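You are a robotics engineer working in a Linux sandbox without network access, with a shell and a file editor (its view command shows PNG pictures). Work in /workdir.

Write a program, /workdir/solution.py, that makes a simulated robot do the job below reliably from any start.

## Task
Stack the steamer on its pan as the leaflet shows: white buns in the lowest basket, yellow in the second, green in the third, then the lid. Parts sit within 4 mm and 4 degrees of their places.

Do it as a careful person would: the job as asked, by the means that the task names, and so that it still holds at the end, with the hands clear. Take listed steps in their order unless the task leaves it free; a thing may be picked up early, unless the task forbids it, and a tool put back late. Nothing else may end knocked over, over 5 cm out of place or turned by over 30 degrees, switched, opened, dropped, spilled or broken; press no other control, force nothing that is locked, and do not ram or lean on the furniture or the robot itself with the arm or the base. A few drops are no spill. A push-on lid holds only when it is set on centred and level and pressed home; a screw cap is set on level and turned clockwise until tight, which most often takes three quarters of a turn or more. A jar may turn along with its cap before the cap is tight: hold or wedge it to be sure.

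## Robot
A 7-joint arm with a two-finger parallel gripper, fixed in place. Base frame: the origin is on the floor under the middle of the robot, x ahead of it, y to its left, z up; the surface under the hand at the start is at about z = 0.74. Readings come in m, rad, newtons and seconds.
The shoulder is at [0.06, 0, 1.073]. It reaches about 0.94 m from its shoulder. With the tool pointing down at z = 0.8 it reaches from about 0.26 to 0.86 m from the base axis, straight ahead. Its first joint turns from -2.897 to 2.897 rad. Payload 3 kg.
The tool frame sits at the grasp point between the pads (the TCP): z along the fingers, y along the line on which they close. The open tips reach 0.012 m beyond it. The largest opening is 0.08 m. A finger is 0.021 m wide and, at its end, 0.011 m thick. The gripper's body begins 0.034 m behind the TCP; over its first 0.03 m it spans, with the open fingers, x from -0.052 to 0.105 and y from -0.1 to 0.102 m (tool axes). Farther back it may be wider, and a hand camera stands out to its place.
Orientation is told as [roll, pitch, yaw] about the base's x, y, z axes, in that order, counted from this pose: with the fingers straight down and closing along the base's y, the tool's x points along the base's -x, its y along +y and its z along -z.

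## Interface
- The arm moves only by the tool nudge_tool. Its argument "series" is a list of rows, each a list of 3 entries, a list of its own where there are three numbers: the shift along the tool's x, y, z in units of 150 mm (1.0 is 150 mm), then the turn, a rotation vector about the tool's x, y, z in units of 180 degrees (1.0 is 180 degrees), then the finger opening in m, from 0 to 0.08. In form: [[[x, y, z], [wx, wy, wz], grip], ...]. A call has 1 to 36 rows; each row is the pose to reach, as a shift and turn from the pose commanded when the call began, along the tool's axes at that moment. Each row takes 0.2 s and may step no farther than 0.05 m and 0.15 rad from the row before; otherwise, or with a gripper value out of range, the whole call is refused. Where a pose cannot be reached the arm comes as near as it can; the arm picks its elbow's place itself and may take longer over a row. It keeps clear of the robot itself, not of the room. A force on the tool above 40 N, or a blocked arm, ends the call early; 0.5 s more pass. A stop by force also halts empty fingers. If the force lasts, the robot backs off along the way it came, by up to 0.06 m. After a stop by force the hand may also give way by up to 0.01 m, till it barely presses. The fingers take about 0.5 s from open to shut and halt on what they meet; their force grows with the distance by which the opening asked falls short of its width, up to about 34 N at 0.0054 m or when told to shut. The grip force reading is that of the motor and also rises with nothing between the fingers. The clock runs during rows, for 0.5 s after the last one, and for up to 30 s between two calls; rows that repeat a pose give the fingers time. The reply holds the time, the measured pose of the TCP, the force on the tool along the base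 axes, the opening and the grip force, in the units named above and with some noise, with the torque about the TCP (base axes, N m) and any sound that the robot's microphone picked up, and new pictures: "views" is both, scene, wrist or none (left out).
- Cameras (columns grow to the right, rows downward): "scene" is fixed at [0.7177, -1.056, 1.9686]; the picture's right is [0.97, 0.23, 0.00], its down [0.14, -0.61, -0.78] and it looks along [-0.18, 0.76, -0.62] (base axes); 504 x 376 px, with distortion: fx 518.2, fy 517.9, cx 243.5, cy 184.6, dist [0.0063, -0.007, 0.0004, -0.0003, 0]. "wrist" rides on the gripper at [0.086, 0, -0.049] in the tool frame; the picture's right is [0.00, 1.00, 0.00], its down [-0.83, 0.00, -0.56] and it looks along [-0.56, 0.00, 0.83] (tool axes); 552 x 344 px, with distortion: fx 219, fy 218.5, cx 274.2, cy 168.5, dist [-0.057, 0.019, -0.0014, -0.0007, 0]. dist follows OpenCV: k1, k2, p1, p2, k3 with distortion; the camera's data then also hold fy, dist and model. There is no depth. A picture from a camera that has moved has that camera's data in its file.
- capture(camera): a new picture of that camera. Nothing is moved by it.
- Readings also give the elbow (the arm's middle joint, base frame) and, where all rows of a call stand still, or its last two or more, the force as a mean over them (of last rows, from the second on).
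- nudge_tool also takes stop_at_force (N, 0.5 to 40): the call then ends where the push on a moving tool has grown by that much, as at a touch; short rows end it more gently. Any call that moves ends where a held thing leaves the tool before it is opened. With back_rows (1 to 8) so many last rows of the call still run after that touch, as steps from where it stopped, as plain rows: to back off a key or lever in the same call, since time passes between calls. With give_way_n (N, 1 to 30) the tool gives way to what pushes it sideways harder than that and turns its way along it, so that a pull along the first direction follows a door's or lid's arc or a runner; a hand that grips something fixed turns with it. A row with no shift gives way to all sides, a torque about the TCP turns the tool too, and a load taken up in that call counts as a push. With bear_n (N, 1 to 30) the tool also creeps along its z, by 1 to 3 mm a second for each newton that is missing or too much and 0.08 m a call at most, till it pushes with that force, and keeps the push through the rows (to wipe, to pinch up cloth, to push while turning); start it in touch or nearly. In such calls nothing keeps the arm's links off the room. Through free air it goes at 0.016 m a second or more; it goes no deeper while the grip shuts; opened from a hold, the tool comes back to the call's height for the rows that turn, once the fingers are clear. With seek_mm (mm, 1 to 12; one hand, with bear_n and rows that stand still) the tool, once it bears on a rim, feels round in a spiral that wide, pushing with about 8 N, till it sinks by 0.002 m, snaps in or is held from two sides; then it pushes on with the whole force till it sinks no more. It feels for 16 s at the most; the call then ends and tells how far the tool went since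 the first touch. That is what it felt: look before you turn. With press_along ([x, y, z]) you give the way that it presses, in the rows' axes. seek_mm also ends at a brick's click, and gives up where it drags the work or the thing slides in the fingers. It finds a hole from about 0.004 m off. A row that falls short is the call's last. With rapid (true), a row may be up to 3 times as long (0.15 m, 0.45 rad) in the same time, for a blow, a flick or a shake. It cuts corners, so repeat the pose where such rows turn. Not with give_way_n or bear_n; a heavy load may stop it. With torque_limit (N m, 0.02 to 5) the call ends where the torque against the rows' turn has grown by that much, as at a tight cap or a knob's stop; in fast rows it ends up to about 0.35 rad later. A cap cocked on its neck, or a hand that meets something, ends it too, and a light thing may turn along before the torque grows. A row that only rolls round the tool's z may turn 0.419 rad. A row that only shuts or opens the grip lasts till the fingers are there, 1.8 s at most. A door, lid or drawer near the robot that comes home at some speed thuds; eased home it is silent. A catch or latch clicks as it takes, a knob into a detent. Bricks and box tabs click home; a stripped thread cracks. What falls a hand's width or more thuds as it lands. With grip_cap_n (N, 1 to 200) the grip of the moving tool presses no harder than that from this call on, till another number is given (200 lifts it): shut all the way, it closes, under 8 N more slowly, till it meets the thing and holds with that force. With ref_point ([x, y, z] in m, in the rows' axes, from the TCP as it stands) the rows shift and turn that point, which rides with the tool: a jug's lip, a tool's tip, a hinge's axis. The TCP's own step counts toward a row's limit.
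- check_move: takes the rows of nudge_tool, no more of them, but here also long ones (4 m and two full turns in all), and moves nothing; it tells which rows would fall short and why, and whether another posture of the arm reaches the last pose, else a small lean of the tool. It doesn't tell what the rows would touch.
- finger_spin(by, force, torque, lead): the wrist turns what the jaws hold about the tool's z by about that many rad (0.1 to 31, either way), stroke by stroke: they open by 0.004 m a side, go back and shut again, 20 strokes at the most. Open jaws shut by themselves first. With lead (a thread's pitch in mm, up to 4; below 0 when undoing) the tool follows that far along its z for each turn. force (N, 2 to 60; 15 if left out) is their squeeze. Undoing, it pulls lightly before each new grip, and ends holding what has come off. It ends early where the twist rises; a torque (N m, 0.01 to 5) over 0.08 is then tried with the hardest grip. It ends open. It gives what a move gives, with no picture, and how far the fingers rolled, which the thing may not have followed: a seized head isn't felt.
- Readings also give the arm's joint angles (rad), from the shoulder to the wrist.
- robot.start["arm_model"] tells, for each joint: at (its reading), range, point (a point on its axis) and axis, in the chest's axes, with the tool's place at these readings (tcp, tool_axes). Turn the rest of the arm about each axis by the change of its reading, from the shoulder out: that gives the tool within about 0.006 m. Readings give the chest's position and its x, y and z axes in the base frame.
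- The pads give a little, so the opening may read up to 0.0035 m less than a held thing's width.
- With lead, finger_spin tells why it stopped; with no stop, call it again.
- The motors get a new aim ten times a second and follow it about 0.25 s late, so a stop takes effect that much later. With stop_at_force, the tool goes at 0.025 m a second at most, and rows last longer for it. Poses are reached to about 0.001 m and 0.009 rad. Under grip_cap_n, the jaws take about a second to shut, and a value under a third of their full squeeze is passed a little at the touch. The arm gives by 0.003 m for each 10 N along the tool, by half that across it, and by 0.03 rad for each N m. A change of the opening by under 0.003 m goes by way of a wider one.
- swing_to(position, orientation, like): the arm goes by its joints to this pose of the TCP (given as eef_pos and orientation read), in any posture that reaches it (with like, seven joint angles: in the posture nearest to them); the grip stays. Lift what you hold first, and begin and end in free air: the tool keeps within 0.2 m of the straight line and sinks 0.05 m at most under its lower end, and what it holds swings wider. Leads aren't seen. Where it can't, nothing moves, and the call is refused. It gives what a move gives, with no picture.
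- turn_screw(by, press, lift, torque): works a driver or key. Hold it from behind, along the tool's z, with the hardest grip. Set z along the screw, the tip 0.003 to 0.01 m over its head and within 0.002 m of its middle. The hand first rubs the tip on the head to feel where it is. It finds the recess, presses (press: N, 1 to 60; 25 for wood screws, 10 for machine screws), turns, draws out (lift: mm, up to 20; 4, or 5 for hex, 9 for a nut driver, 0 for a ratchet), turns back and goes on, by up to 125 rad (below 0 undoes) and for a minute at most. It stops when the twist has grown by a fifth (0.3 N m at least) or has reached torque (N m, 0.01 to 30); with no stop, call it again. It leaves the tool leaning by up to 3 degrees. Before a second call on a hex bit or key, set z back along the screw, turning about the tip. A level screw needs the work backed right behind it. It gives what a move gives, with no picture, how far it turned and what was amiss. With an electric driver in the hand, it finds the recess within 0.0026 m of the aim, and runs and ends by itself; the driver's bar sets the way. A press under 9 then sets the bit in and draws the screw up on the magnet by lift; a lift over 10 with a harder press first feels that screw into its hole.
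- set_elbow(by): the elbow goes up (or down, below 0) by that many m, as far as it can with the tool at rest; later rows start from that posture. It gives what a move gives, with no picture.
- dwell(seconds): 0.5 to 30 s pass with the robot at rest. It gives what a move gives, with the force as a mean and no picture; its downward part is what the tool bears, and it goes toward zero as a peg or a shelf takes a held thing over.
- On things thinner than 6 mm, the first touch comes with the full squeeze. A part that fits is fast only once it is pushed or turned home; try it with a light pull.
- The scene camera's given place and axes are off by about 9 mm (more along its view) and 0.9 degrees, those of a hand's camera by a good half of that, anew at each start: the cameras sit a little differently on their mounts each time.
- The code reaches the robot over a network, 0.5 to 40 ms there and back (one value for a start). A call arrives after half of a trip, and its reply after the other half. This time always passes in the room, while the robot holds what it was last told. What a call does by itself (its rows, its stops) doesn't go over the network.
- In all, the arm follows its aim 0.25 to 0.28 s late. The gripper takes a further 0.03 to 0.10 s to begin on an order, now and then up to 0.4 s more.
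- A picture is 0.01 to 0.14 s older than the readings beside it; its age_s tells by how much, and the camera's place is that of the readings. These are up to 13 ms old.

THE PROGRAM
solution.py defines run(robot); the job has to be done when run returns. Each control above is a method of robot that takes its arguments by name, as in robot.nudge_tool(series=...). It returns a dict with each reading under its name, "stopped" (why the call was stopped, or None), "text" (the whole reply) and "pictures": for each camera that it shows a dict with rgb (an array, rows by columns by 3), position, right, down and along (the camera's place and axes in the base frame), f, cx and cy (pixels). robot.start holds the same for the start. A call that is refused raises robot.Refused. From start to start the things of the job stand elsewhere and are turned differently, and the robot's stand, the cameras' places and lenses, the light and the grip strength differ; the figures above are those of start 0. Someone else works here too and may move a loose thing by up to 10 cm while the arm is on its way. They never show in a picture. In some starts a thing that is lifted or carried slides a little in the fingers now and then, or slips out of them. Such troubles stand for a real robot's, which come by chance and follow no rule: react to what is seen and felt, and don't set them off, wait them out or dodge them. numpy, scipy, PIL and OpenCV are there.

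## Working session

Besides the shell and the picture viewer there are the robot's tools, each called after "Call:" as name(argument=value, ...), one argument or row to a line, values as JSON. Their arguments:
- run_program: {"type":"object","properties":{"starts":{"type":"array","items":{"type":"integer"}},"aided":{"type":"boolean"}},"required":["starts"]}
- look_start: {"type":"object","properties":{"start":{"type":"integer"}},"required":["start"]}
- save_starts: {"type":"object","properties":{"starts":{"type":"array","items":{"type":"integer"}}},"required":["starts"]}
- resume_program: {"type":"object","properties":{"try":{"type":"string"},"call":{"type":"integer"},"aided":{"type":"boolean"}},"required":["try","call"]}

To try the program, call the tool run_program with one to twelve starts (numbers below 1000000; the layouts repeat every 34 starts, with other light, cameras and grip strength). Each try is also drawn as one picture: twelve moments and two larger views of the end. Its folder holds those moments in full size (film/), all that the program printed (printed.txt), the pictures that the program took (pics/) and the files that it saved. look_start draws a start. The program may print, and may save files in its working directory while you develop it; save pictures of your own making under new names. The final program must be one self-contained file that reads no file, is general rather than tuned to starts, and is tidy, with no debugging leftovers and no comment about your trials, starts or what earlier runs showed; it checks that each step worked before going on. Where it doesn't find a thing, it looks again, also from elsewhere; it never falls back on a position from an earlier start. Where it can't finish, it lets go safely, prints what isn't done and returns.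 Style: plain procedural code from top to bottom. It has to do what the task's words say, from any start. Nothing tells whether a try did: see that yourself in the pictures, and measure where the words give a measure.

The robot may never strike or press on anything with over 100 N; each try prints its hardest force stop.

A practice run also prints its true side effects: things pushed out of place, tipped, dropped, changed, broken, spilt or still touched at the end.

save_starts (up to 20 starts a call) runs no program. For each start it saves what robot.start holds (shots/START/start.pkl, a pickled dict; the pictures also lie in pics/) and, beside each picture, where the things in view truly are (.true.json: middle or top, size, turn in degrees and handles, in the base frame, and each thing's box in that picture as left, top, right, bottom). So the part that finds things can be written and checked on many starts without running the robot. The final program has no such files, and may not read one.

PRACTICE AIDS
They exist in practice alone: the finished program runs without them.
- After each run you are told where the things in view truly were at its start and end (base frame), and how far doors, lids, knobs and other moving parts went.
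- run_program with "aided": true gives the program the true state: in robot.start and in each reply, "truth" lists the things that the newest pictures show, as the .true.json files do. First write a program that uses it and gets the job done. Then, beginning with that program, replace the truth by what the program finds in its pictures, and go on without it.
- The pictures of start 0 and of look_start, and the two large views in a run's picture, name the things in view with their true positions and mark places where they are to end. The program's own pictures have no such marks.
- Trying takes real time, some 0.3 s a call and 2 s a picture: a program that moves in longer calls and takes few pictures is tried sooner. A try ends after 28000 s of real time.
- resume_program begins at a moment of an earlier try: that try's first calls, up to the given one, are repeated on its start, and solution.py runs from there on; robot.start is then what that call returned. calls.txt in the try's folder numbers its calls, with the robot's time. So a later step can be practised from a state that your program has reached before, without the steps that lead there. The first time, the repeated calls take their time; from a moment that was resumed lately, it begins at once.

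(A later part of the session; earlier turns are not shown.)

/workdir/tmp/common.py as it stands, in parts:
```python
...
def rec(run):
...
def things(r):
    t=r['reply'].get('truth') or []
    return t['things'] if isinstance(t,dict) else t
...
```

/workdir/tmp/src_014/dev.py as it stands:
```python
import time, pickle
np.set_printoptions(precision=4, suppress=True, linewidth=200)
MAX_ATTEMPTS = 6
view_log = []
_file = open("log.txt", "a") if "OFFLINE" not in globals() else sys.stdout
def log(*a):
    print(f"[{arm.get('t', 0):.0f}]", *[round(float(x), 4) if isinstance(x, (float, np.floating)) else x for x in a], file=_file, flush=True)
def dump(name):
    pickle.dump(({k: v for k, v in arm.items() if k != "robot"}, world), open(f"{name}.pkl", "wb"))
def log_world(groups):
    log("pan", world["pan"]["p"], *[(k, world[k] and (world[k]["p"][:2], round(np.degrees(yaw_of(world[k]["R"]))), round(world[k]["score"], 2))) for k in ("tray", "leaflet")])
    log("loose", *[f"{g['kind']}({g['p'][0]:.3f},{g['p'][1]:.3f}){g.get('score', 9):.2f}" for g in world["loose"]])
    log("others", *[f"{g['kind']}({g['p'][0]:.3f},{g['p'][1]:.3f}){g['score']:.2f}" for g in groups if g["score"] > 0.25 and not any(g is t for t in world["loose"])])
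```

View /workdir/runs/039_start153/film.png

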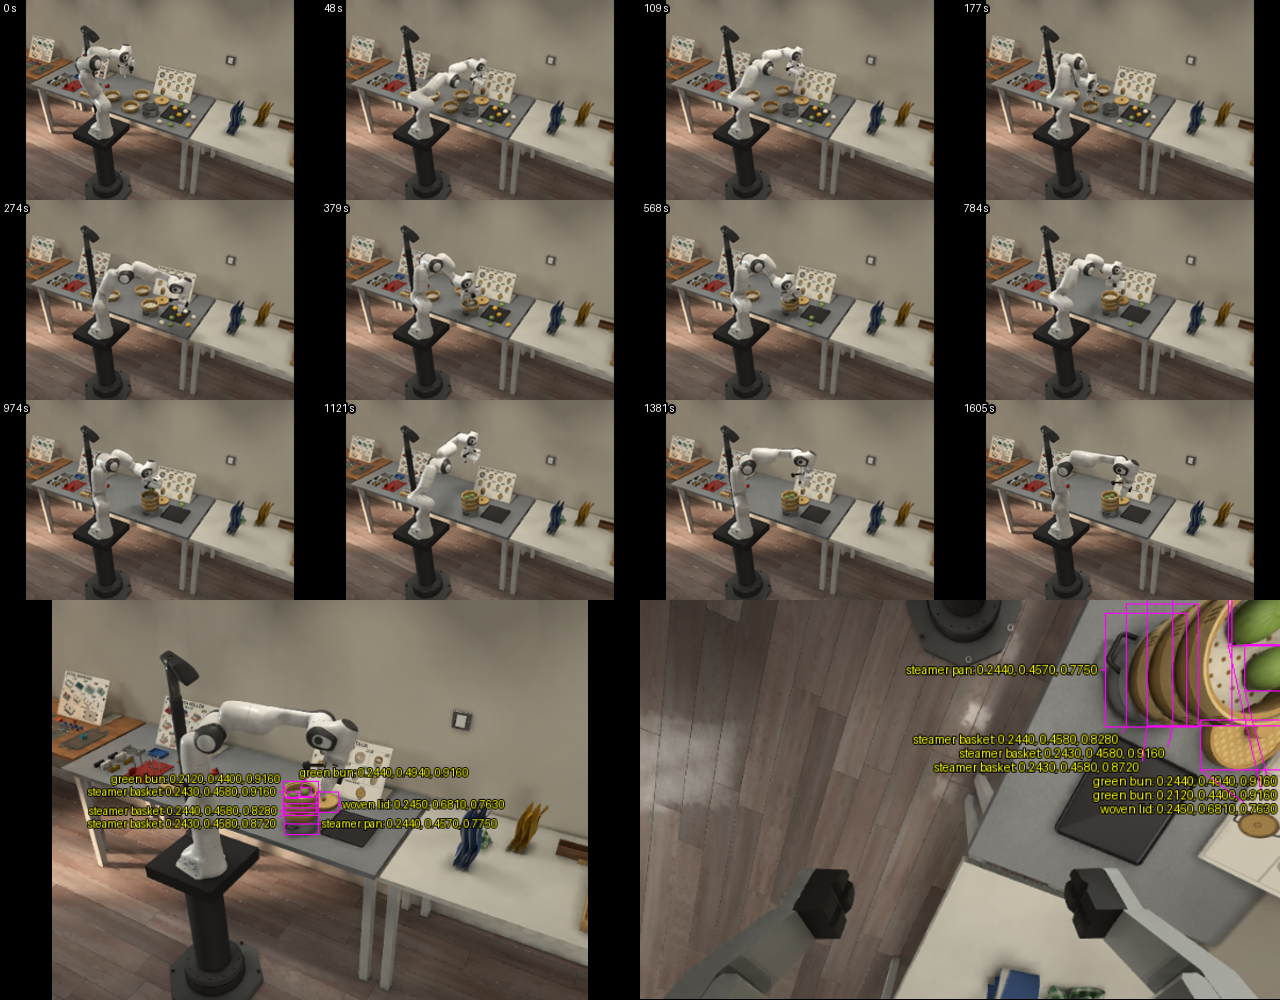

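```bash
cd /workdir && cat > tmp/q.py <<'E'
exec(open('tmp/common.py').read())
R=rec('039_start153')
for r in R:
    if r['n']>380 and r['name']=='capture':
        g=[t for t in things(r) if 'green' in t['name']]
        print(r['n'],r['cam'],round(r['reply']['t']),[ (np.round(t.get('middle'),3).tolist(), t.get('turn'), {k:v for k,v in t.items() if k not in('name','middle','size','box','turn','top')}) for t in g if t['middle'][2]<0.9 and t['middle'][1]>0.5 and t['middle'][0]<0.4])
E
python3 tmp/q.py | head -120 | cut -c1-220
```

```text
Traceback (most recent call last):
  File "/workdir/tmp/q.py", line 6, in <module>
    print(r['n'],r['cam'],round(r['reply']['t']),[ (np.round(t.get('middle'),3).tolist(), t.get('turn'), {k:v for k,v in t.items() if k not in('name','middle','size','box','turn','top')}) for t in g if t['middle'][2]<0.9 and t['middle'][1]>0.5 and t['middle'][0]<0.4])
                                ~~~~~~~~~~^^^^^
KeyError: 't'
```

```bash
cd /workdir && cat src/a_head.py src/dev.py src/b_see.py
```

```text
"""Stack the steamer on its pan as the leaflet shows.

Pan, basket, three white buns, basket, three yellow buns, basket, three green buns, lid.
Everything is found with the hand camera. Lengths are in m, angles in rad.
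"""
import contextlib
import itertools

import cv2
import numpy as np
from scipy import ndimage
from scipy.optimize import least_squares
from scipy.spatial.transform import Rotation

# The parts. Heights count from a part's underside.
RIM_R = 0.0815                                  # collar of the pan and of a basket
PAN_H, PAN_SEAT = 0.070, 0.062
HANDLE_R, HANDLE_H = 0.1035, 0.047
BASKET_H, BASKET_SEAT, LINER_H = 0.052, 0.044, 0.0104
WALL_R, WALL_FACETS = 0.074, 16                 # where the fingers pinch a basket
LID_R, LID_H, KNOB_R, KNOB_H = 0.075, 0.022, 0.0125, 0.046
BUN_R, BUN_H, BUN_WAIST = 0.0245, 0.032, 0.011
BUN_RING = 0.0365                               # the buns' distance from a basket's middle
TRAY_HALF, TRAY_H, TRAY_FLOOR = 0.1125, 0.012, 0.004
LEAFLET_HALF, LEAFLET_H, LEAFLET_LEAN = 0.21, 0.265, np.radians(30)
COLOURS = ("white", "yellow", "green")
KINDS = ("basket", "lid", "green", "yellow", "white")
LINER_HOLES = np.array([[0.0, 0.0, LINER_H]] + [
    [r * np.cos(2 * np.pi * i / n), r * np.sin(2 * np.pi * i / n), LINER_H]
    for r, n in ((0.0182, 6), (0.0351, 12), (0.052, 18)) for i in range(n)])
BUN_PROFILE = np.array([                        # (radius, height)
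    (0.0175, 0), (0.0207, 0.0015), (0.0224, 0.004), (0.0237, 0.007), (0.0239, 0.011), (0.0234, 0.015),
    (0.0221, 0.019), (0.0192, 0.023), (0.0152, 0.0265), (0.0095, 0.0295), (0.004, 0.031)])
BUN_RESTS = np.radians([93, 152, 180])          # tilts at which a toppled bun stays
PLEATS, PLEAT_TWIST = 12, 20.0                  # on a bun's top; the twist is in rad for each m of radius
TINTS = {"white": (1 / 3, 1 / 3, 1 / 3), "yellow": (0.5, 0.5, -1), "green": (-0.8, 1.6, -0.8)}

# The robot.
TOOL_DOWN = np.diag([-1.0, 1.0, -1.0])
UP = np.array([0.0, 0.0, 1.0])
OPEN = 0.08
BUN_GRIPS = (                                   # a bun's waist in the tool's x and z, and what that grip costs
    (0.006, 0.007, 0), (0.006, 0.011, 0.3), (0.006, 0.014, 3), (0.0105, 0.011, 3), (0.0135, 0.011, 6))
MAST, MAST_R = np.array([-0.18, 0.17]), 0.03    # the pole on the robot's stand
CLEAR_OF_MAST = 1.7                             # up to this turn of the first joint
CAMERA_AT = np.array([0.086, 0.0, -0.049])
CAMERA_ALONG = np.array([-0.5607, 0.0, 0.828])
UPPER_ARM, FOREARM, ELBOW_KINK = 0.316, 0.384, 0.0825
WRIST_BACK, WRIST_ASIDE = 0.207, 0.088
SPAN_MIN, SPAN_MAX = 0.226, 0.7155              # from the shoulder to the wrist
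JOINTS_MIN = np.array([-2.7, -1.6, -2.7, 0.2, -1.6, 0.2, -3.52])
JOINTS_MAX = np.array([2.7, 1.6, 2.7, 3.0, 1.6, 3.0, 1.95])
HAND_BALLS = np.array(                          # (x, y, z, radius) in the tool's axes
    [(0, 0.054, -0.077, 0.054), (0, -0.052, -0.08, 0.051), (0, 0, -0.095, 0.055)]
    + [(0, 0, z, 0.06) for z in (-0.14, -0.18, -0.22, -0.26)] + [(0.088, 0, -0.06, 0.024)])
HAND_CORNERS = np.array(                        # points on the hand's underside and sides
    [(x, y, -0.034) for x in np.linspace(-0.032, 0.032, 5) for y in np.linspace(-0.102, 0.102, 9)]
    + [(x, y, z) for x in (-0.032, 0.032) for y in (-0.102, 0.102) for z in (-0.05, -0.07, -0.1, -0.125)]
    + [(x, y, z) for x, z in ((-0.044, -0.0415), (-0.056, -0.0415), (-0.056, -0.06), (-0.056, -0.085), (0.05, -0.048),
                              (0.07, -0.048), (0.09, -0.048), (0.106, -0.048)) for y in (-0.022, 0.022)])
FOREARM_BALLS = np.array(                       # from the wrist: y along its hinge, z along the forearm
    [(0, -0.012, 0, 0.066), (0, 0.035, 0, 0.066), (0, 0.075, 0, 0.072), (0, 0.08, -0.06, 0.06),
     (0, 0.075, -0.12, 0.06), (0, 0.04, -0.18, 0.07), (0, 0, -0.24, 0.075), (0, 0, -0.3, 0.075)])

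MAX_STALLS = 14                                 # steps without headway before the program gives up

arm = {}                                        # the robot and its latest readings
world = {}                                      # what has been found so far


class Trouble(Exception):
    """A step went wrong; the program looks again and tries anew."""


# ---------------------------------------------------------------- geometry

def turn(vector):
    return Rotation.from_rotvec(vector).as_matrix()


def turn_z(angle):
    return turn([0.0, 0.0, angle])


def heading(angle):
    """Level unit vector(s) at an angle from the base's x."""
    return np.stack([np.cos(angle), np.sin(angle), np.zeros_like(angle)], -1)


def wrap(angle, period=2 * np.pi):
    return (angle + period / 2) % period - period / 2


def unit(vectors):
    return vectors / np.linalg.norm(vectors, axis=-1, keepdims=True)


def apart(a, b):
    """Level distance."""
    return float(np.hypot(a[0] - b[0], a[1] - b[1]))


def azimuth_of(place):
    """Direction of a place as seen from the shoulder."""
    return float(np.arctan2(place[1] - arm["shoulder"][1], place[0] - arm["shoulder"][0]))


def yaw_of(axes):
    return float(np.arctan2(axes[1, 0], axes[0, 0]))


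def tilt_of(axes):
    return float(np.arccos(np.clip(axes[2, 2], -1, 1)))


def circle(radius, height, count=72):
    return radius * heading(np.arange(count) * 2 * np.pi / count) + height * UP


def all_turns(count, axes=np.eye(3)):
    """The axes, turned about the upright in even steps."""
    return Rotation.from_rotvec(np.arange(count)[:, None] * 2 * np.pi / count * UP).as_matrix() @ axes


def tool_axes(yaw, lean=0.0):
    """The tool pointing down; a lean above 0 raises the camera's side."""
    return turn_z(yaw) @ TOOL_DOWN @ turn([0.0, lean, 0.0])

import time, pickle
np.set_printoptions(precision=4, suppress=True, linewidth=200)
view_log = []
_file = open("log.txt", "a") if "OFFLINE" not in globals() else sys.stdout
def log(*a):
    print(f"[{arm.get('t', 0):.0f}] #{arm.get('n', 0)}", *[round(float(x), 4) if isinstance(x, (float, np.floating)) else x for x in a], file=_file, flush=True)
def dump(name):
    pickle.dump(({k: v for k, v in arm.items() if k != "robot"}, world), open(f"{name}.pkl", "wb"))
def log_world(groups):
    log("pan", world["pan"]["p"], *[(k, world[k] and (world[k]["p"][:2], round(np.degrees(yaw_of(world[k]["R"]))), round(world[k]["score"], 2))) for k in ("tray", "leaflet")])
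    log("loose", *[f"{g['kind']}({g['p'][0]:.3f},{g['p'][1]:.3f}){g.get('score', 9):.2f}" for g in world["loose"]])
    log("others", *[f"{g['kind']}({g['p'][0]:.3f},{g['p'][1]:.3f}){g['score']:.2f}" for g in groups if g["score"] > 0.25 and not any(g is t for t in world["loose"])])
import copy, sys
class Recorder:
    def __init__(self, robot):
        self.robot, self.start, self.Refused, self.n, self.file = robot, robot.start, robot.Refused, 0, open("record.pkl", "ab")
    def __getattr__(self, name):
        def call(**k):
            reply = getattr(self.robot, name)(**k); self.n += 1; arm["n"] = self.n
            frame, names = sys._getframe(1), []
            while frame and frame.f_code.co_name != "run": names.append(frame.f_code.co_name); frame = frame.f_back
            row = {"n": self.n, "name": name, "by": names, "reply": {a: b for a, b in reply.items() if a not in ("pictures", "text")}}
            if name == "capture": row.update(arm={a: b for a, b in arm.items() if a != "robot"}, world=world)
            else: row["args"] = k
            if "truth" in reply: arm["truth"] = reply["truth"]
            pickle.dump(row, self.file); self.file.flush()
            if reply.get("stopped") and k.get("stop_at_force") != 2 and name != "capture": self.capture(camera="wrist"); self.capture(camera="scene")
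            return reply
        return call

# ---------------------------------------------------------------- pictures

def white_balance(picture):
    """Gains that take out the colour cast of a picture from above, in which the least warm parts are grey."""
    rgb = blur(picture["rgb"].astype(np.float32), 2)
    red, green, blue = rgb[(rgb.max(axis=2) < 245) & (rgb.mean(axis=2) > 30)].T + 1
    return np.float32([np.percentile(green / red, 75), 1, np.percentile(green / blue, 25)])


def make_view(picture, tcp, opening):
    """A hand camera picture as log brightness and colour ratios, with the fingers masked."""
    raw = picture["rgb"].astype(np.float32)
    rgb = raw * world["gains"]
    glare = np.clip((raw.max(axis=2) - 243) / 12, 0, 1)
    logs = np.log(rgb + glare[..., None] * (raw - rgb) + 6)
    left, _, right = np.linalg.svd(np.array([picture[k] for k in ("right", "down", "along")]).T)
    axes = left @ right
    tool = axes @ np.array([[0, 1, 0], [-CAMERA_ALONG[2], 0, CAMERA_ALONG[0]], CAMERA_ALONG])
    view = {
        "tool": tool,
        "rgb": rgb,
        "given": (tcp + tool @ CAMERA_AT, axes),
        "lens": np.array([[picture["f"], 0, picture["cx"]], [0, picture["fy"], picture["cy"]], [0, 0, 1]]),
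        "dist": np.array(picture["dist"], float),
        "light": np.log(rgb.mean(axis=2) + 6),
        "red": logs[..., 0] - logs[..., 1],
        "yellow": logs[..., 1] - logs[..., 2],
        "glare": glare,
    }
    free = np.zeros(rgb.shape[:2], np.uint8)
    free[2:-2, 2:-2] = 1
    for side in (-1, 1):
        corners = [(x, side * (opening / 2 + y), z) for x in (-0.014, 0.014)
                   for y, z in ((-0.003, 0.015), (0.014, 0.015), (-0.003, -0.05), (0.034, -0.05))]
        pixels = project(view, tcp + np.array(corners) @ tool.T)
        cv2.fillConvexPoly(free, cv2.convexHull(np.round(pixels).astype(np.int32)), 0)
    view["free"] = free.astype(np.float32)
    return view


def camera(view, mount=None):
    """Place and axes of the camera, corrected by the measured error of its mount."""
    mount = world["mount"] if mount is None else mount
    place, axes = view["given"]
    return place + axes @ mount[:3], axes @ turn(mount[3:])


def project(view, points, mount=None):
    place, axes = camera(view, mount)
    local = (points - place) @ axes
    depth = np.maximum(local[..., 2], 1e-3)
    x, y = np.clip(local[..., 0] / depth, -4, 4), np.clip(local[..., 1] / depth, -4, 4)
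    k1, k2, p1, p2, k3 = view["dist"]
    r2 = x * x + y * y
    scale = 1 + np.minimum(r2, 3) * (k1 + np.minimum(r2, 3) * (k2 + np.minimum(r2, 3) * k3))
    bent = np.stack([x * scale + 2 * p1 * x * y + p2 * (r2 + 2 * x * x),
                     y * scale + p1 * (r2 + 2 * y * y) + 2 * p2 * x * y], -1)
    return bent * np.diag(view["lens"])[:2] + view["lens"][:2, 2]


def sample(image, pixels):
    flat = pixels.reshape(-1, 2)
    values = ndimage.map_coordinates(image, [flat[:, 1], flat[:, 0]], order=1)
    return values.reshape(pixels.shape[:-1])


def plane_grid(middle, half, step, axes=np.eye(3)):
    """Points of a square patch of a plane; rows run along its y, columns along its x."""
    ticks = np.arange(-round(half / step), round(half / step) + 1) * step
    return middle + ticks[None, :, None] * axes[:, 0] + ticks[:, None, None] * axes[:, 1]


def patch(middle, half, axes=np.eye(3)):
    """Places to try, a millimetre apart."""
    return plane_grid(middle, half, 0.001, axes).reshape(-1, 3)


def flatten(view, grid, *channels):
    """The picture's channels as they would lie on the grid's plane."""
    pixels = project(view, grid).astype(np.float32)
    return [cv2.remap(view[name], pixels, None, cv2.INTER_LINEAR, borderMode=cv2.BORDER_REPLICATE)
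            for name in channels]


def blur(image, sigma):
    return cv2.GaussianBlur(image, (0, 0), sigma)


def ring_mean(image, inner, outer, step, weight=None):
    """Mean over a ring round each cell, optionally weighted by a function of the angle."""
    ticks = np.arange(-int(outer / step) - 1, int(outer / step) + 2) * step
    x, y = np.meshgrid(ticks, ticks)
    ring = ((np.hypot(x, y) >= inner) & (np.hypot(x, y) <= outer)).astype(np.float32)
    kernel = ring / ring.sum() * (weight(np.arctan2(y, x)) if weight else 1)
    return cv2.filter2D(image, -1, kernel.astype(np.float32))


def peaks(score, least, size):
    cells = np.argwhere((score == ndimage.maximum_filter(score, size)) & (score > least))
    return sorted(map(tuple, cells), key=lambda cell: -score[cell])


def tan_share(red, yellow):
    """How much a colour is that of bamboo, from 0 to 1."""
    return np.clip((yellow - 0.16) / 0.14, 0, 1) * np.clip((1.05 - yellow) / 0.15, 0, 1) * (red > -0.03)


def bun_colour(view, pixels):
    """The kind of bun that has the colour seen at these pixels, if any."""
    plain = sample(view["glare"], pixels) < 0.3
    pixels = pixels[plain] if plain.mean() > 0.15 else pixels
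    red, yellow = (np.median(sample(view[name], pixels)) for name in ("red", "yellow"))
    if yellow < 0.28:
        return "white" if abs(red) < 0.16 else None
    if red < -0.07:
        return "green" if yellow > 0.35 else None
    return "yellow" if yellow > 0.72 and red < 0.45 else None


# ---------------------------------------------------------------- finding things from above

def spot_things(view, level):
    """Rough places of the pan, baskets, lid and buns that stand at this level: (kind, place, score)."""
    step = 0.0025
    eye = camera(view)[0]
    half = min(0.6, 1.25 * (eye[2] - level))
    found = []

    def layer(height):
        grid = plane_grid(np.array([eye[0], eye[1], level + height]), half, step)
        return (grid, *flatten(view, grid, "light", "red", "yellow", "free"))

    def note(kind, point, score):
        if apart(point, eye) < half and apart(point, (0, 0)) > 0.25:
            found.append((kind, np.array([point[0], point[1], level]), float(score)))

    grid, light, red, yellow, free = layer(BASKET_H)
    tan = tan_share(red, yellow) * free
    score = ring_mean(tan, 0.071, 0.080, step) - 0.7 * ring_mean(tan + 0.5 - 0.5 * free, 0.085, 0.092, step)
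    hollow = 1 - ring_mean(tan, 0, 0.066, step)
    for cell in peaks(score * (hollow > 0.25), 0.45, 31):
        note("basket", grid[cell], score[cell])

    grid, light, red, yellow, free = layer(LID_H)
    tan = tan_share(red, yellow) * free
    filled = ring_mean(tan, 0, 0.072, step)
    score = filled - ring_mean(tan + 0.5 - 0.5 * free, 0.079, 0.088, step)
    for cell in peaks(score * (filled > 0.85), 0.45, 31):
        note("lid", grid[cell], score[cell])

    grid, light, red, yellow, free = layer(PAN_H)
    gy, gx = np.gradient(blur(light, 0.7))
    power = gx * gx + gy * gy + 0.03 ** 2
    grey = free * (blur(yellow, 1) < 0.25)
    score = (ring_mean(grey * (gx * gx - gy * gy) / power, 0.072, 0.083, step, lambda a: np.cos(2 * a))
             + ring_mean(grey * 2 * gx * gy / power, 0.072, 0.083, step, lambda a: np.sin(2 * a)))
    for cell in peaks(score * (ring_mean(grey, 0.06, 0.08, step) > 0.8), 0.3, 31):
        note("pan", grid[cell], score[cell])

    grid, light, red, yellow, free = layer(BUN_H / 2)
    whole = ring_mean(free, 0, BUN_R, step) > 0.95
    for channel, scale, kinds in ((yellow, 0.5, COLOURS[1:]), (light, 0.4, COLOURS[:1])):
        soft = blur(channel, 1)
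        around = np.sort([np.roll(soft, (round(-y / step), round(-x / step)), (0, 1))
                          for x, y, _ in circle(0.034, 0, 12)], axis=0)
        inside = ring_mean(channel, 0, 0.019, step)
        rise = np.minimum(inside - around[-3], 2 * (inside - around[-2]) + 0.1) / scale
        for cell in peaks(np.where(whole & (rise > 0.3), ring_mean(channel, 0, BUN_R, step), -9), -8, 13):
            colour = bun_colour(view, project(view, grid[cell] + circle(0.011, 0, 16)))
            if colour in kinds:
                note(colour, grid[cell], min(rise[cell], 1))
    return found


def mosaic(views, height, step):
    """Brightness on a level plane round the pan, blended from all views; NaN where unseen."""
    grid = plane_grid(world["pan"]["p"] + height * UP, 0.7, step)
    total, weights = 0, 0
    for view in views:
        view["inside"] = cv2.distanceTransform(view["free"].astype(np.uint8), cv2.DIST_L2, 3)
        light, inside = flatten(view, grid, "light", "inside")
        steepness = -unit(grid - camera(view)[0])[..., 2]
        weight = np.minimum(inside, 40) * steepness ** 8
        total, weights = total + weight * (light - np.median(view["light"])), weights + weight
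    return grid, np.where(weights > 0.05, total / np.maximum(weights, 1e-6), np.nan).astype(np.float32)


def match_outline(views, edges, yaws, step):
    """Best (score, place, yaw) of a shape given by edges: (height, brighter point, darker point)."""
    margin = int(0.3 / step)
    layers = {height: mosaic(views, height, step) for height in {edge[0] for edge in edges}}
    grid = layers[edges[0][0]][0]
    padded = {height: np.pad(light, margin, constant_values=np.nan) for height, (_, light) in layers.items()}

    def shifted(height, point, yaw):
        column, row = margin + np.round(turn_z(yaw)[:2, :2] @ point / step).astype(int)
        return padded[height][row:row + len(grid), column:column + len(grid)]

    best = (-1, None, None)
    for yaw in yaws:
        score = np.zeros(grid.shape[:2], np.float32)
        for height, bright, dark in edges:
            contrast = shifted(height, bright, yaw) - shifted(height, dark, yaw)
            score += cv2.patchNaNs(np.clip(contrast, -0.3, 0.3), 0.05)
        score = blur(score, 0.8) / (0.3 * len(edges))
        cell = np.unravel_index(score.argmax(), score.shape)
        if score[cell] > best[0]:
            best = (float(score[cell]), np.array([*grid[cell][:2], world["table"]]), float(yaw))
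    return best


def find_tray(views):
    """The tray, by its dark square rim."""
    edges = [(TRAY_H, turn_z(side)[:2, :2] @ [TRAY_HALF + 0.005, along], turn_z(side)[:2, :2] @ [TRAY_HALF - 0.003, along])
             for side in np.arange(4) * np.pi / 2 for along in np.linspace(-0.095, 0.095, 7)]
    score, place, yaw = match_outline(views, edges, np.radians(np.arange(0, 90, 2)), 0.0025)
    return {"p": place, "R": turn_z(yaw), "score": score} if score > 0.6 else None


def find_leaflet(views):
    """The middle of the leaflet's lower edge; the leaflet leans back along its x."""
    edges = [(0, np.array([0.008, along]), np.array([-0.008, along])) for along in np.linspace(-0.195, 0.195, 10)]
    for height, side in itertools.product((0, 0.025, 0.05, 0.075, 0.1), (-1, 1)):
        back = max(height * np.tan(LEAFLET_LEAN), 0.01)
        edges.append((height, np.array([back, side * (LEAFLET_HALF - 0.006)]),
                      np.array([back, side * (LEAFLET_HALF + 0.012)])))
    yaws = azimuth_of(world["pan"]["p"]) + np.radians(np.arange(-60, 61, 2))
    score, place, yaw = match_outline(views, edges, yaws, 0.005)
    return {"p": place, "R": turn_z(yaw), "score": score} if score > 0.6 else None
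```

```bash
cd /workdir && cat src/c_measure.py src/e_survey.py
```

```text
# ---------------------------------------------------------------- measuring from close by

def moved_by(place, axes, change):
    """A pose after a shift and a turn (six numbers, base axes)."""
    return place + change[:3], turn(change[3:]) @ axes


def find_holes(view, place, axes):
    """Pixels of the dark holes in a liner that lies about at this basket pose."""
    step = 0.0005
    grid = plane_grid(place + LINER_H * axes[:, 2], 0.085, step, axes)
    light, yellow, free = flatten(view, grid, "light", "yellow", "free")
    paper = blur(light - 0.5 * yellow, 2.8)
    dark = blur(paper, 6.5) - paper
    holes = []
    for row, column in peaks(dark * ndimage.minimum_filter(free, 17), 0.03, 13):
        around = np.array([column, row]) + circle(0.006 / step, 0, 16)[:, :2]
        if around.min() < 0 or around.max() > len(grid) - 1:
            continue
        ring = sample(paper, around)
        if ring.min() - paper[row, column] < max(0.06, 0.8 * np.ptp(ring)) or sample(yellow, around).mean() > 0.4:
            continue
        point = grid[row, column].copy()
        for axis, (a, b, c) in enumerate((dark[row, column - 1:column + 2], dark[row - 1:row + 2, column])):
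            point += axes[:, axis] * step * (a - c) / (2 * (a - 2 * b + c))
        holes.append(point)
    return project(view, np.array(holes).reshape(-1, 3))


def on_liner(view, pixels, place, axes):
    """Where the pixels' rays meet the liner, in the basket's own x and y."""
    eye, camera_axes = camera(view)
    flat = cv2.undistortPointsIter(pixels.reshape(-1, 1, 2), view["lens"], view["dist"], None, None, (3, 20, 1e-8))
    rays = np.c_[flat.reshape(-1, 2), np.ones(len(pixels))] @ camera_axes.T @ axes
    start = (eye - place) @ axes
    return (start + rays * (LINER_H - start[2]) / rays[:, 2:])[:, :2]


def pair_holes(view, pixels, place, axes, within):
    """The liner's holes that were seen, and their pixels."""
    gaps = np.linalg.norm(on_liner(view, pixels, place, axes)[:, None] - LINER_HOLES[:, :2], axis=2)
    close = gaps.min(axis=1) < within
    return LINER_HOLES[gaps.argmin(axis=1)[close]], pixels[close]


def fit_liner(view, pixels, place, axes):
    """Refine a basket's pose on the holes seen: (holes that fit, place, axes)."""
    for within in (0.005, 0.003, 0.0015):
        holes, seen = pair_holes(view, pixels, place, axes, within)
        if len(holes) < 7:
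            return 0, place, axes

        def errors(change):
            p, R = moved_by(place, axes, change)
            return np.r_[(project(view, p + holes @ R.T) - seen).ravel(), change[3:]]

        change = least_squares(errors, np.zeros(6), loss="soft_l1", f_scale=0.5, x_scale=0.01, max_nfev=25).x
        place, axes = moved_by(place, axes, change)
    return len(pair_holes(view, pixels, place, axes, 0.0006)[0]), place, axes


def measure_basket(view, guesses, least=14):
    """A basket's full pose from its liner, starting from the nearest of some guessed poses."""
    shifts = np.array(list(itertools.product(np.arange(-4, 5) * 0.003, repeat=2)))
    best = (0, None, None)
    for place, axes in guesses:
        pixels = find_holes(view, place, axes)
        if len(pixels) < least:
            continue
        points = on_liner(view, pixels, place, axes)[None] - shifts[:, None]
        tries = []
        for yaw in np.radians(np.arange(-30, 30, 5)):
            gaps = np.linalg.norm(points[:, :, None] - (LINER_HOLES @ turn_z(yaw).T)[:, :2], axis=3).min(axis=2)
            score = np.exp(-0.5 * (gaps / 0.0025) ** 2).sum(axis=1)
            tries += [(score[i], yaw, i) for i in np.argsort(-score)[:2]]
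        for _, yaw, i in sorted(tries, reverse=True)[:4]:
            fit = fit_liner(view, pixels, place + axes[:, :2] @ shifts[i], axes @ turn_z(yaw))
            best = max(best, fit, key=lambda result: result[0])
        if best[0] >= max(least, 0.8 * len(pixels)):
            break
    if best[0] < least:
        return None
    count, place, axes = fit_liner(view, find_holes(view, *best[1:]), *best[1:])
    return (place, axes) if count >= least else None


def read_stitches(view, place, axes):
    """The liner repeats every 60 degrees; pick the turn that puts the stitches on the axes."""
    eye = camera(view)[0]
    darkness = np.zeros(3)
    for sixth, quarter in itertools.product(range(3), range(4)):
        angle = sixth * np.pi / 3 + quarter * np.pi / 2
        across = np.radians(np.arange(-10, 10.1, 0.5))
        collar = RIM_R * heading(angle + across)[:, None] + np.linspace(0.038, 0.048, 5)[:, None] * UP
        points = place + collar @ axes.T
        pixels = project(view, points)
        if unit(eye - points[20, 2]) @ axes @ heading(angle) > 0.2 and sample(view["free"], pixels).min() > 0.5:
            light = sample(view["light"], pixels).mean(axis=1)
            darkness[sixth] = max(darkness[sixth], min(light[:8].mean(), light[-8:].mean()) - light[14:27].mean())
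    return axes @ turn_z(darkness.argmax() * np.pi / 3) if darkness.max() > 0.04 else None


def edges_in(view, tint, signed=True):
    """The picture's edges: how fast a tint fades along the columns and rows, and whether the sign counts."""
    bright = ndimage.maximum_filter(view["rgb"].mean(axis=2), 9) + 6
    rows, columns = np.gradient(blur(view["rgb"] @ np.float32(TINTS[tint]), 0.7))
    free = ndimage.minimum_filter(view["free"], 3)
    return -columns * free / bright, -rows * free / bright, signed


def edge_strength(edges, pixels, normals):
    strength = sample(edges[0], pixels) * normals[..., 0] + sample(edges[1], pixels) * normals[..., 1]
    return strength if edges[2] else np.abs(strength)


def outline(view, shapes, place, axes):
    """The points of some shapes that lie on their outlines in the picture, and the normals there."""
    normals = circle(1, 0)[:, :2]
    points = [shape[(project(view, place + shape @ axes.T) @ normals.T).argmax(axis=0)] for shape in shapes]
    return np.concatenate(points), np.tile(normals, (len(shapes), 1))


def outline_score(view, edges, shapes, places, axes):
    """How well the outlines lie on edges at each of the places, up to 1."""
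    points, normals = outline(view, shapes, places.mean(axis=0), axes)
    pixels = project(view, places[:, None] + points @ axes.T)
    return np.tanh(edge_strength(edges, pixels, normals) / 0.04).mean(axis=1)


def fit_outline(view, edges, shapes, place, axes, freedoms=np.eye(6)[:2]):
    """Refine a pose on the edges nearby: (place, axes, share of the outline that fits).

    Each freedom is a shift and a turn, six numbers.
    """
    share = 0.0
    for half in (10, 7):
        offsets = np.arange(-half, half + 1) / 4
        points, normals = outline(view, shapes, place, axes)
        pixels = project(view, place + points @ axes.T)
        beside = np.array([-1.5, 0, 1.5])[:, None, None, None] * (normals[:, None, ::-1] * [1, -1])
        across = pixels[:, None] + offsets[:, None] * normals[:, None]
        strength = edge_strength(edges, across + beside, normals[:, None]).mean(axis=0)
        top = strength.argmax(axis=1)
        free = sample(view["free"], across).min(axis=1) > 0.99
        clear = free & (top > 0) & (top < 2 * half) & (strength.max(axis=1) > 0.008)
        if clear.sum() < 12:
            return place, axes, 0.0
        aim = ((pixels * normals).sum(axis=1) + offsets[top])[clear]

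        def errors(amounts):
            p, R = moved_by(place, axes, amounts @ freedoms)
            misses = (project(view, p + points[clear] @ R.T) * normals[clear]).sum(axis=1) - aim
            return np.r_[misses, amounts @ freedoms * [100, 100, 100, 5, 5, 5]]

        fit = least_squares(errors, np.zeros(len(freedoms)), loss="cauchy", f_scale=0.8, x_scale=0.01, max_nfev=25)
        place, axes = moved_by(place, axes, fit.x @ freedoms)
        share = np.sum(np.abs(fit.fun[:-6]) < 1.2) / free.sum()
    return place, axes, share


def find_outline(view, edges, shapes, place, axes, reach, freedoms=np.eye(6)[:2]):
    """Search along the first two freedoms, then fit along all."""
    places = patch(place, reach, freedoms[:2, :3].T)
    return fit_outline(view, edges, shapes, places[outline_score(view, edges, shapes, places, axes).argmax()], axes, freedoms)


def pleat_score(view, places):
    """How clearly the pleats of an upright bun show at each of the places, up to about 0.6."""
    radii = np.arange(0.007, 0.0211, 0.002)
    heights = np.interp(radii, *BUN_PROFILE[:3:-1].T)
    points = np.array([circle(r, h, 4 * PLEATS) @ turn_z(PLEAT_TWIST * r).T for r, h in zip(radii, heights)])
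    facing = (unit(points - BUN_WAIST * UP) * unit(camera(view)[0] - places.mean(axis=0) - points)).sum(axis=-1) > 0.25
    pixels = project(view, places[:, None, None] + points)
    light = sample(view["light"], pixels)
    ripple = np.tanh((light - (np.roll(light, 2, -1) + np.roll(light, -2, -1)) / 2) / 0.04)
    ripple *= facing * (sample(view["free"], pixels) > 0.5)
    in_step = np.abs((ripple * 1j ** np.arange(4 * PLEATS)).sum(axis=(1, 2)))
    return in_step / np.sqrt(facing.sum() * ((ripple ** 2).sum(axis=(1, 2)) + 0.02 * facing.sum()))


def bun_surface():
    return np.concatenate([circle(radius, height) for radius, height in BUN_PROFILE])


def middle_of(bun):
    return bun["p"] + BUN_WAIST * bun["R"][:, 2]


def is_toppled(thing):
    return thing["kind"] in COLOURS and tilt_of(thing["R"]) > 0.5


def resting(spots, axes):
    """The places of a bun with these axes that rests with its middle over the spots."""
    return spots - ((bun_surface() - BUN_WAIST * UP) @ axes[2]).min() * UP - BUN_WAIST * axes[:, 2]


def on_paper(spots):
    return spots[0, 2] > world["table"] + 2 * TRAY_FLOOR


def fit_bun(view, colour, spots, turns):
    """The bun that fits best over one of the spots, at one of the turns: (bun, share of its outline that fits)."""
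    faint = colour == "white" and (on_paper(spots) or tilt_of(turns[-1]) > 0)
    edges, shapes, tries = edges_in(view, colour, signed=not faint), [bun_surface()], []
    for axes in turns:
        places = resting(spots, axes)
        score = outline_score(view, edges, shapes, places, axes)
        if faint and tilt_of(axes) == 0:
            score += pleat_score(view, places)
        tries.append((score.max(), places[score.argmax()], axes))
    fits = [fit_outline(view, edges, shapes, place, axes) for _, place, axes in sorted(tries, key=lambda t: -t[0])[:6]]
    place, axes, share = max(fits, key=lambda fit: fit[2])
    bun = {"kind": colour, "p": place, "R": axes}
    return bun, share if bun_colour(view, project(view, middle_of(bun) + circle(0.011, 0, 16))) == colour else 0.0


def measure_bun(view, colour, spots, likely=np.eye(3)):
    """A bun that lies over one of the spots, upright or toppled, or None."""
    bun, share = fit_bun(view, colour, spots, [likely])
    pleats = pleat_score(view, patch(bun["p"], 0.002)).max() if not is_toppled(bun) else 0
    view_log.append((round(float(share), 2), round(float(pleats), 2)))
    if share > 0.85 or (share > 0.3 and pleats > 0.27):
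        return bun
    turns = [np.eye(3)] + [axes for tilt in BUN_RESTS for axes in all_turns(24 if tilt < 3 else 1, turn([0, tilt, 0]))]
    other, other_share = fit_bun(view, colour, spots, turns)
    view_log[-1] += (round(float(other_share), 2), round(np.degrees(tilt_of(other["R"]))), round(np.degrees(np.arctan2(other["R"][1, 2], other["R"][0, 2]))))
    if other_share > max(share + 0.1, 0.72 if on_paper(spots) else 0.58):
        return other
    return bun if share > 0.6 else None


def buns_in(view, basket, colour):
    """The buns that lie in a basket. No hole of the liner shows where one lies."""
    holes = pair_holes(view, find_holes(view, basket["p"], basket["R"]), basket["p"], basket["R"], 0.0015)[1]
    spots = patch(basket["p"] + LINER_H * UP, 0.05)
    middles = project(view, spots + BUN_H / 2 * UP)
    size = 0.015 * view["lens"][0, 0] / np.linalg.norm(spots - camera(view)[0], axis=1)
    covered = np.linalg.norm(middles[:, None] - holes, axis=2).min(axis=1, initial=np.inf) > size
    spots = spots[covered & (np.linalg.norm((spots - basket["p"])[:, :2], axis=1) < 0.05)]
    buns = []
    while len(buns) < 3 and len(spots) and (bun := measure_bun(view, colour, spots)):
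        buns.append(bun)
        spots = spots[np.linalg.norm((spots - middle_of(bun))[:, :2], axis=1) > 0.04]
    return buns


def measure_pan(view, place, reach):
    """The pan's place from its rim, or None."""
    rims = [circle(RIM_R, PAN_H, 144), circle(0.0775, PAN_H, 144)]
    place, _, share = find_outline(view, edges_in(view, "white", signed=False), rims, place, np.eye(3), reach)
    log("pan", place, share)
    return place if share > 0.4 else None


def read_handles(view, place):
    """The pan's axes, with x along its handles and away from the robot."""
    bar = np.array([[HANDLE_R, y, HANDLE_H] for y in np.linspace(-0.016, 0.016, 7)])
    legs = np.array([[x, side * 0.025, HANDLE_H] for x in (0.092, 0.094, 0.096) for side in (-1, 1)])
    points = np.r_[bar, legs]
    across = np.r_[np.tile([0.007, 0, 0], (len(bar), 1)), np.tile([0, 0.007, 0], (len(legs), 1))]
    yaws = np.radians(np.arange(0, 360, 0.5))
    turns = Rotation.from_rotvec(yaws[:, None] * UP).as_matrix().transpose(0, 2, 1)
    light = [sample(view["light"], project(view, place + (points + k * across) @ turns)) for k in (-1, 0, 1)]
    darkness = np.clip(np.minimum(light[0], light[2]) - light[1], -0.3, 1).mean(axis=1)
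    darkness = ndimage.gaussian_filter1d(darkness[:360] + darkness[360:], 2, mode="wrap")
    yaw = yaws[darkness.argmax()]
    log("handles", np.degrees(yaw), darkness.max())
    return turn_z(yaw if heading(yaw) @ place > 0 else yaw + np.pi) if darkness.max() > 0.15 else None


def measure_lid(view, place, axes, reach, freedoms=np.eye(6)[:2]):
    """The lid's pose from its outline, turned as its weave runs, or None."""
    shape = [np.r_[circle(LID_R, 0), circle(LID_R, LID_H)]]
    place, axes, share = find_outline(view, edges_in(view, "yellow"), shape, place, axes, reach, freedoms)
    log("lid", place, np.degrees(tilt_of(axes)), share)
    return (place, read_weave(view, place, axes)) if share > 0.45 else None


def read_weave(view, place, axes):
    """The lid's axes, turned by up to 45 degrees so that they run along its weave."""
    step = 0.0005
    grid = plane_grid(place + LID_H * axes[:, 2], 0.065, step, axes)
    light, free = flatten(view, grid, "light", "free")
    local = (grid - place) @ axes
    radius = np.hypot(local[..., 0], local[..., 1])
    woven = (radius > 0.028) & (radius < 0.062) & (ndimage.minimum_filter(free, 9) > 0.5)
    detail = np.clip(blur(light, 1) - blur(light, 5), -0.08, 0.08)[woven]

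    def stripes(angle):
        bins = np.round(local[woven] @ heading(angle) / (2 * step)).astype(int) + 80
        return np.sum(np.bincount(bins, detail) ** 2 / (np.bincount(bins) + 20))

    yaws = np.radians(np.arange(-44.75, 45, 0.5))
    return axes @ turn_z(max(yaws, key=lambda yaw: stripes(yaw) + stripes(yaw + np.pi / 2)))


# ---------------------------------------------------------------- the survey

def view_from(azimuth, radius):
    """A picture from high above, with the stack masked."""
    axes = tool_axes(azimuth, 0.33)
    place = arm["shoulder"] * [1, 1, 0] + radius * heading(azimuth) + (world["table"] + 0.43) * UP
    travel(pull_in_reach(place, axes), axes)
    view = photo()
    if world["stack"]:
        outline = np.r_[world["pan"]["p"] + circle(RIM_R, 0), world["stack"][-1]["p"] + circle(RIM_R + 0.003, BASKET_H)]
        cv2.fillConvexPoly(view["free"], cv2.convexHull(np.round(project(view, outline)).astype(np.int32)), 0)
    return view


def sweep(offset):
    """Pictures of the whole work place, which lies round the pan."""
    if world["pan"] is None:
        first = azimuth_of(arm["p"])
        for azimuth in np.clip(first + offset + np.radians([0, -40, 40, -80, 80, -120, 120]), -2.2, 2.2):
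            pans = [place for kind, place, score in spot_things(view_from(azimuth, 0.49), world["table"])
                    if kind == "pan" and score > 0.58]
            if pans:
                world["pan"] = {"kind": "pan", "p": pans[0]}
                break
        else:
            raise Trouble("the pan is not in sight")
    middle = azimuth_of(world["pan"]["p"]) + offset
    return [view_from(middle + np.radians(angle), radius) for angle, radius in
            ((-36, 0.49), (0, 0.49), (36, 0.49), (45, 0.66), (15, 0.66), (-15, 0.66), (-45, 0.66))]


def gather(views, within):
    """Sightings that agree from view to view, the surest first."""
    sightings = [(score, kind, place, unit(camera(view)[0] - place)[2] ** 8)
                 for view in views for kind, place, score in spot_things(view, world["table"])]
    groups = []
    for score, kind, place, weight in sorted(sightings, key=lambda sighting: -sighting[0] * sighting[3]):
        reach = within if kind in COLOURS else 2 * within
        group = next((g for g in groups if g["kind"] == kind and apart(g["p"], place) < reach), None)
        if group is None:
            groups.append({"kind": kind, "p": place, "R": np.eye(3), "weight": weight, "scores": [score]})
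        else:
            group["weight"] += weight
            group["p"] = group["p"] + (place - group["p"]) * weight / group["weight"]
            group["scores"].append(score)
    for group in groups:
        doubts = sum(kind == group["kind"] and apart(place, group["p"]) < 0.02 for kind, place in world["missed"])
        group["score"] = sum(sorted(group["scores"])[-3:]) / 3 * 0.6 ** doubts
    return sorted(groups, key=lambda group: -group["score"])


def support_at(place):
    """Height of what a bun at this place would rest on."""
    for thing in world["loose"] + world["stack"][-1:]:
        if thing["kind"] in ("basket", "lid") and apart(thing["p"], place) < 0.065:
            return thing["p"][2] + (LINER_H if thing["kind"] == "basket" else LID_H)
    tray = world["tray"]
    on_tray = tray and np.abs((place - tray["p"]) @ tray["R"]).max() < TRAY_HALF
    return world["table"] + (TRAY_FLOOR if on_tray else 0)


def still_needed(kind):
    return (1 if kind == "lid" else 3) - sum(thing["kind"] == kind for thing in world["stack"] + world["laid"])


def list_things(views, within=0.014):
    """Fill in the pan, tray, leaflet and the parts that are not yet stacked."""
    groups = gather(views, within)
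    if not world["stack"]:
        pans = [group for group in groups if group["kind"] == "pan" and group["score"] > 0.3]
        world["pan"] = {"kind": "pan", "p": pans[0]["p"]} if pans else None
        if not pans:
            raise Trouble("the pan is not in sight")
    world["tray"] = find_tray(views) or world["tray"]
    world["leaflet"] = find_leaflet(views) or world["leaflet"]
    measured = [thing for thing in world["loose"] if thing.get("measured")]
    world["loose"] = [thing for thing in world["loose"] if in_stack(thing)]
    for kind in KINDS:
        fitting = [group for group in groups if group["kind"] == kind and is_plausible(group)]
        world["loose"] += fitting[:max(still_needed(kind) - sum(thing["kind"] == kind for thing in world["loose"]), 0)]
    for thing in world["loose"]:
        if thing["kind"] in COLOURS and not in_stack(thing):
            thing["p"][2] = support_at(thing["p"])
        for before in measured:
            if before["kind"] == thing["kind"] and apart(before["p"], thing["p"]) < 0.008:
                thing.update(before)
    if world["mount"].any() and not world["area"]:
        world["area"] = [thing["p"][:2] for thing in world["loose"] if thing["score"] > 0.45]
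    log_world(groups)


def is_plausible(thing):
    """Whether a sighting lies within reach and isn't a patch of something else."""
    place, leaflet = thing["p"], world["leaflet"]
    if apart(place, arm["shoulder"]) > 0.98 or apart(place, world["pan"]["p"]) < RIM_R + 0.015 or thing["score"] < 0.15:
        return False
    if leaflet:
        behind, along, _ = (place - leaflet["p"]) @ leaflet["R"]
        if behind > -0.005 and abs(along) < LEAFLET_HALF + 0.3 * behind:
            return False
    if thing["kind"] in COLOURS and thing["score"] > 0.8:
        return True
    return all(apart(place, other["p"]) > (0.035 if other["kind"] in COLOURS else RIM_R) for other in world["loose"])


def guesses_round(place, axes=np.eye(3)):
    """Poses to start a search from, the likeliest first."""
    return [(place + shift, axes) for shift in np.r_[np.zeros((1, 3)), circle(0.022, 0, 6)]]


def calibrate():
    """Measure how the camera sits on the hand, and the table's height, from views of one liner."""
    basket = min(loose("basket"), key=lambda thing: abs(apart(thing["p"], arm["shoulder"]) - 0.52)
                 + max(0.45 - apart(thing["p"], MAST), 0))
    place, axes, looks = basket["p"], basket["R"], []
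    for roll, lean, distance, aside in ((0, 0.4, 0.22, 0.12), (0, 0.4, 0.22, -0.12), (-1.3, 0.65, 0.17, 0),
                                        (0, -0.1, 0.17, 0), (1.3, 0.1, 0.2, 0), (2.6, 0.4, 0.16, 0)):
        aim = place + LINER_H * UP + aside * heading(azimuth_of(place) + np.pi / 2)
        view = look_at(aim, distance, (lean, 0.3, 0.0), roll)
        pose = measure_basket(view, guesses_round(place, axes))
        if pose:
            looks.append((view, *pair_holes(view, find_holes(view, *pose), *pose, 0.001)))
            place, axes = np.r_[pose[0][:2], world["table"]], turn_z(yaw_of(pose[1]))

    def errors(x):
        misses = [project(view, x[6:9] + holes @ turn_z(x[9]).T, x[:6]) - seen for view, holes, seen in looks]
        return np.r_[np.concatenate(misses).ravel(), 30 * x[:6]]

    if len(looks) < 5:
        world["missed"].append(("basket", basket["p"]))
        raise Trouble("the basket is not where it was")
    fit = least_squares(errors, np.r_[np.zeros(6), place, yaw_of(axes)], loss="soft_l1", f_scale=0.3, x_scale=0.01)
    log("calibration", len(looks), fit.x, fit.fun.std())
    if fit.fun.std() > 0.25:
        raise Trouble("the views of the basket disagree")
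    world["mount"], world["table"] = fit.x[:6], float(fit.x[8])


def loose(kind):
    things = [thing for thing in world["loose"] if thing["kind"] == kind]
    if not things:
        raise Trouble(f"no {name_of(kind)} is in sight")
    return things


def survey(offset):
    views = sweep(offset)
    if not world["mount"].any():
        list_things(views, within=0.022)
        calibrate()
    list_things(views)
```

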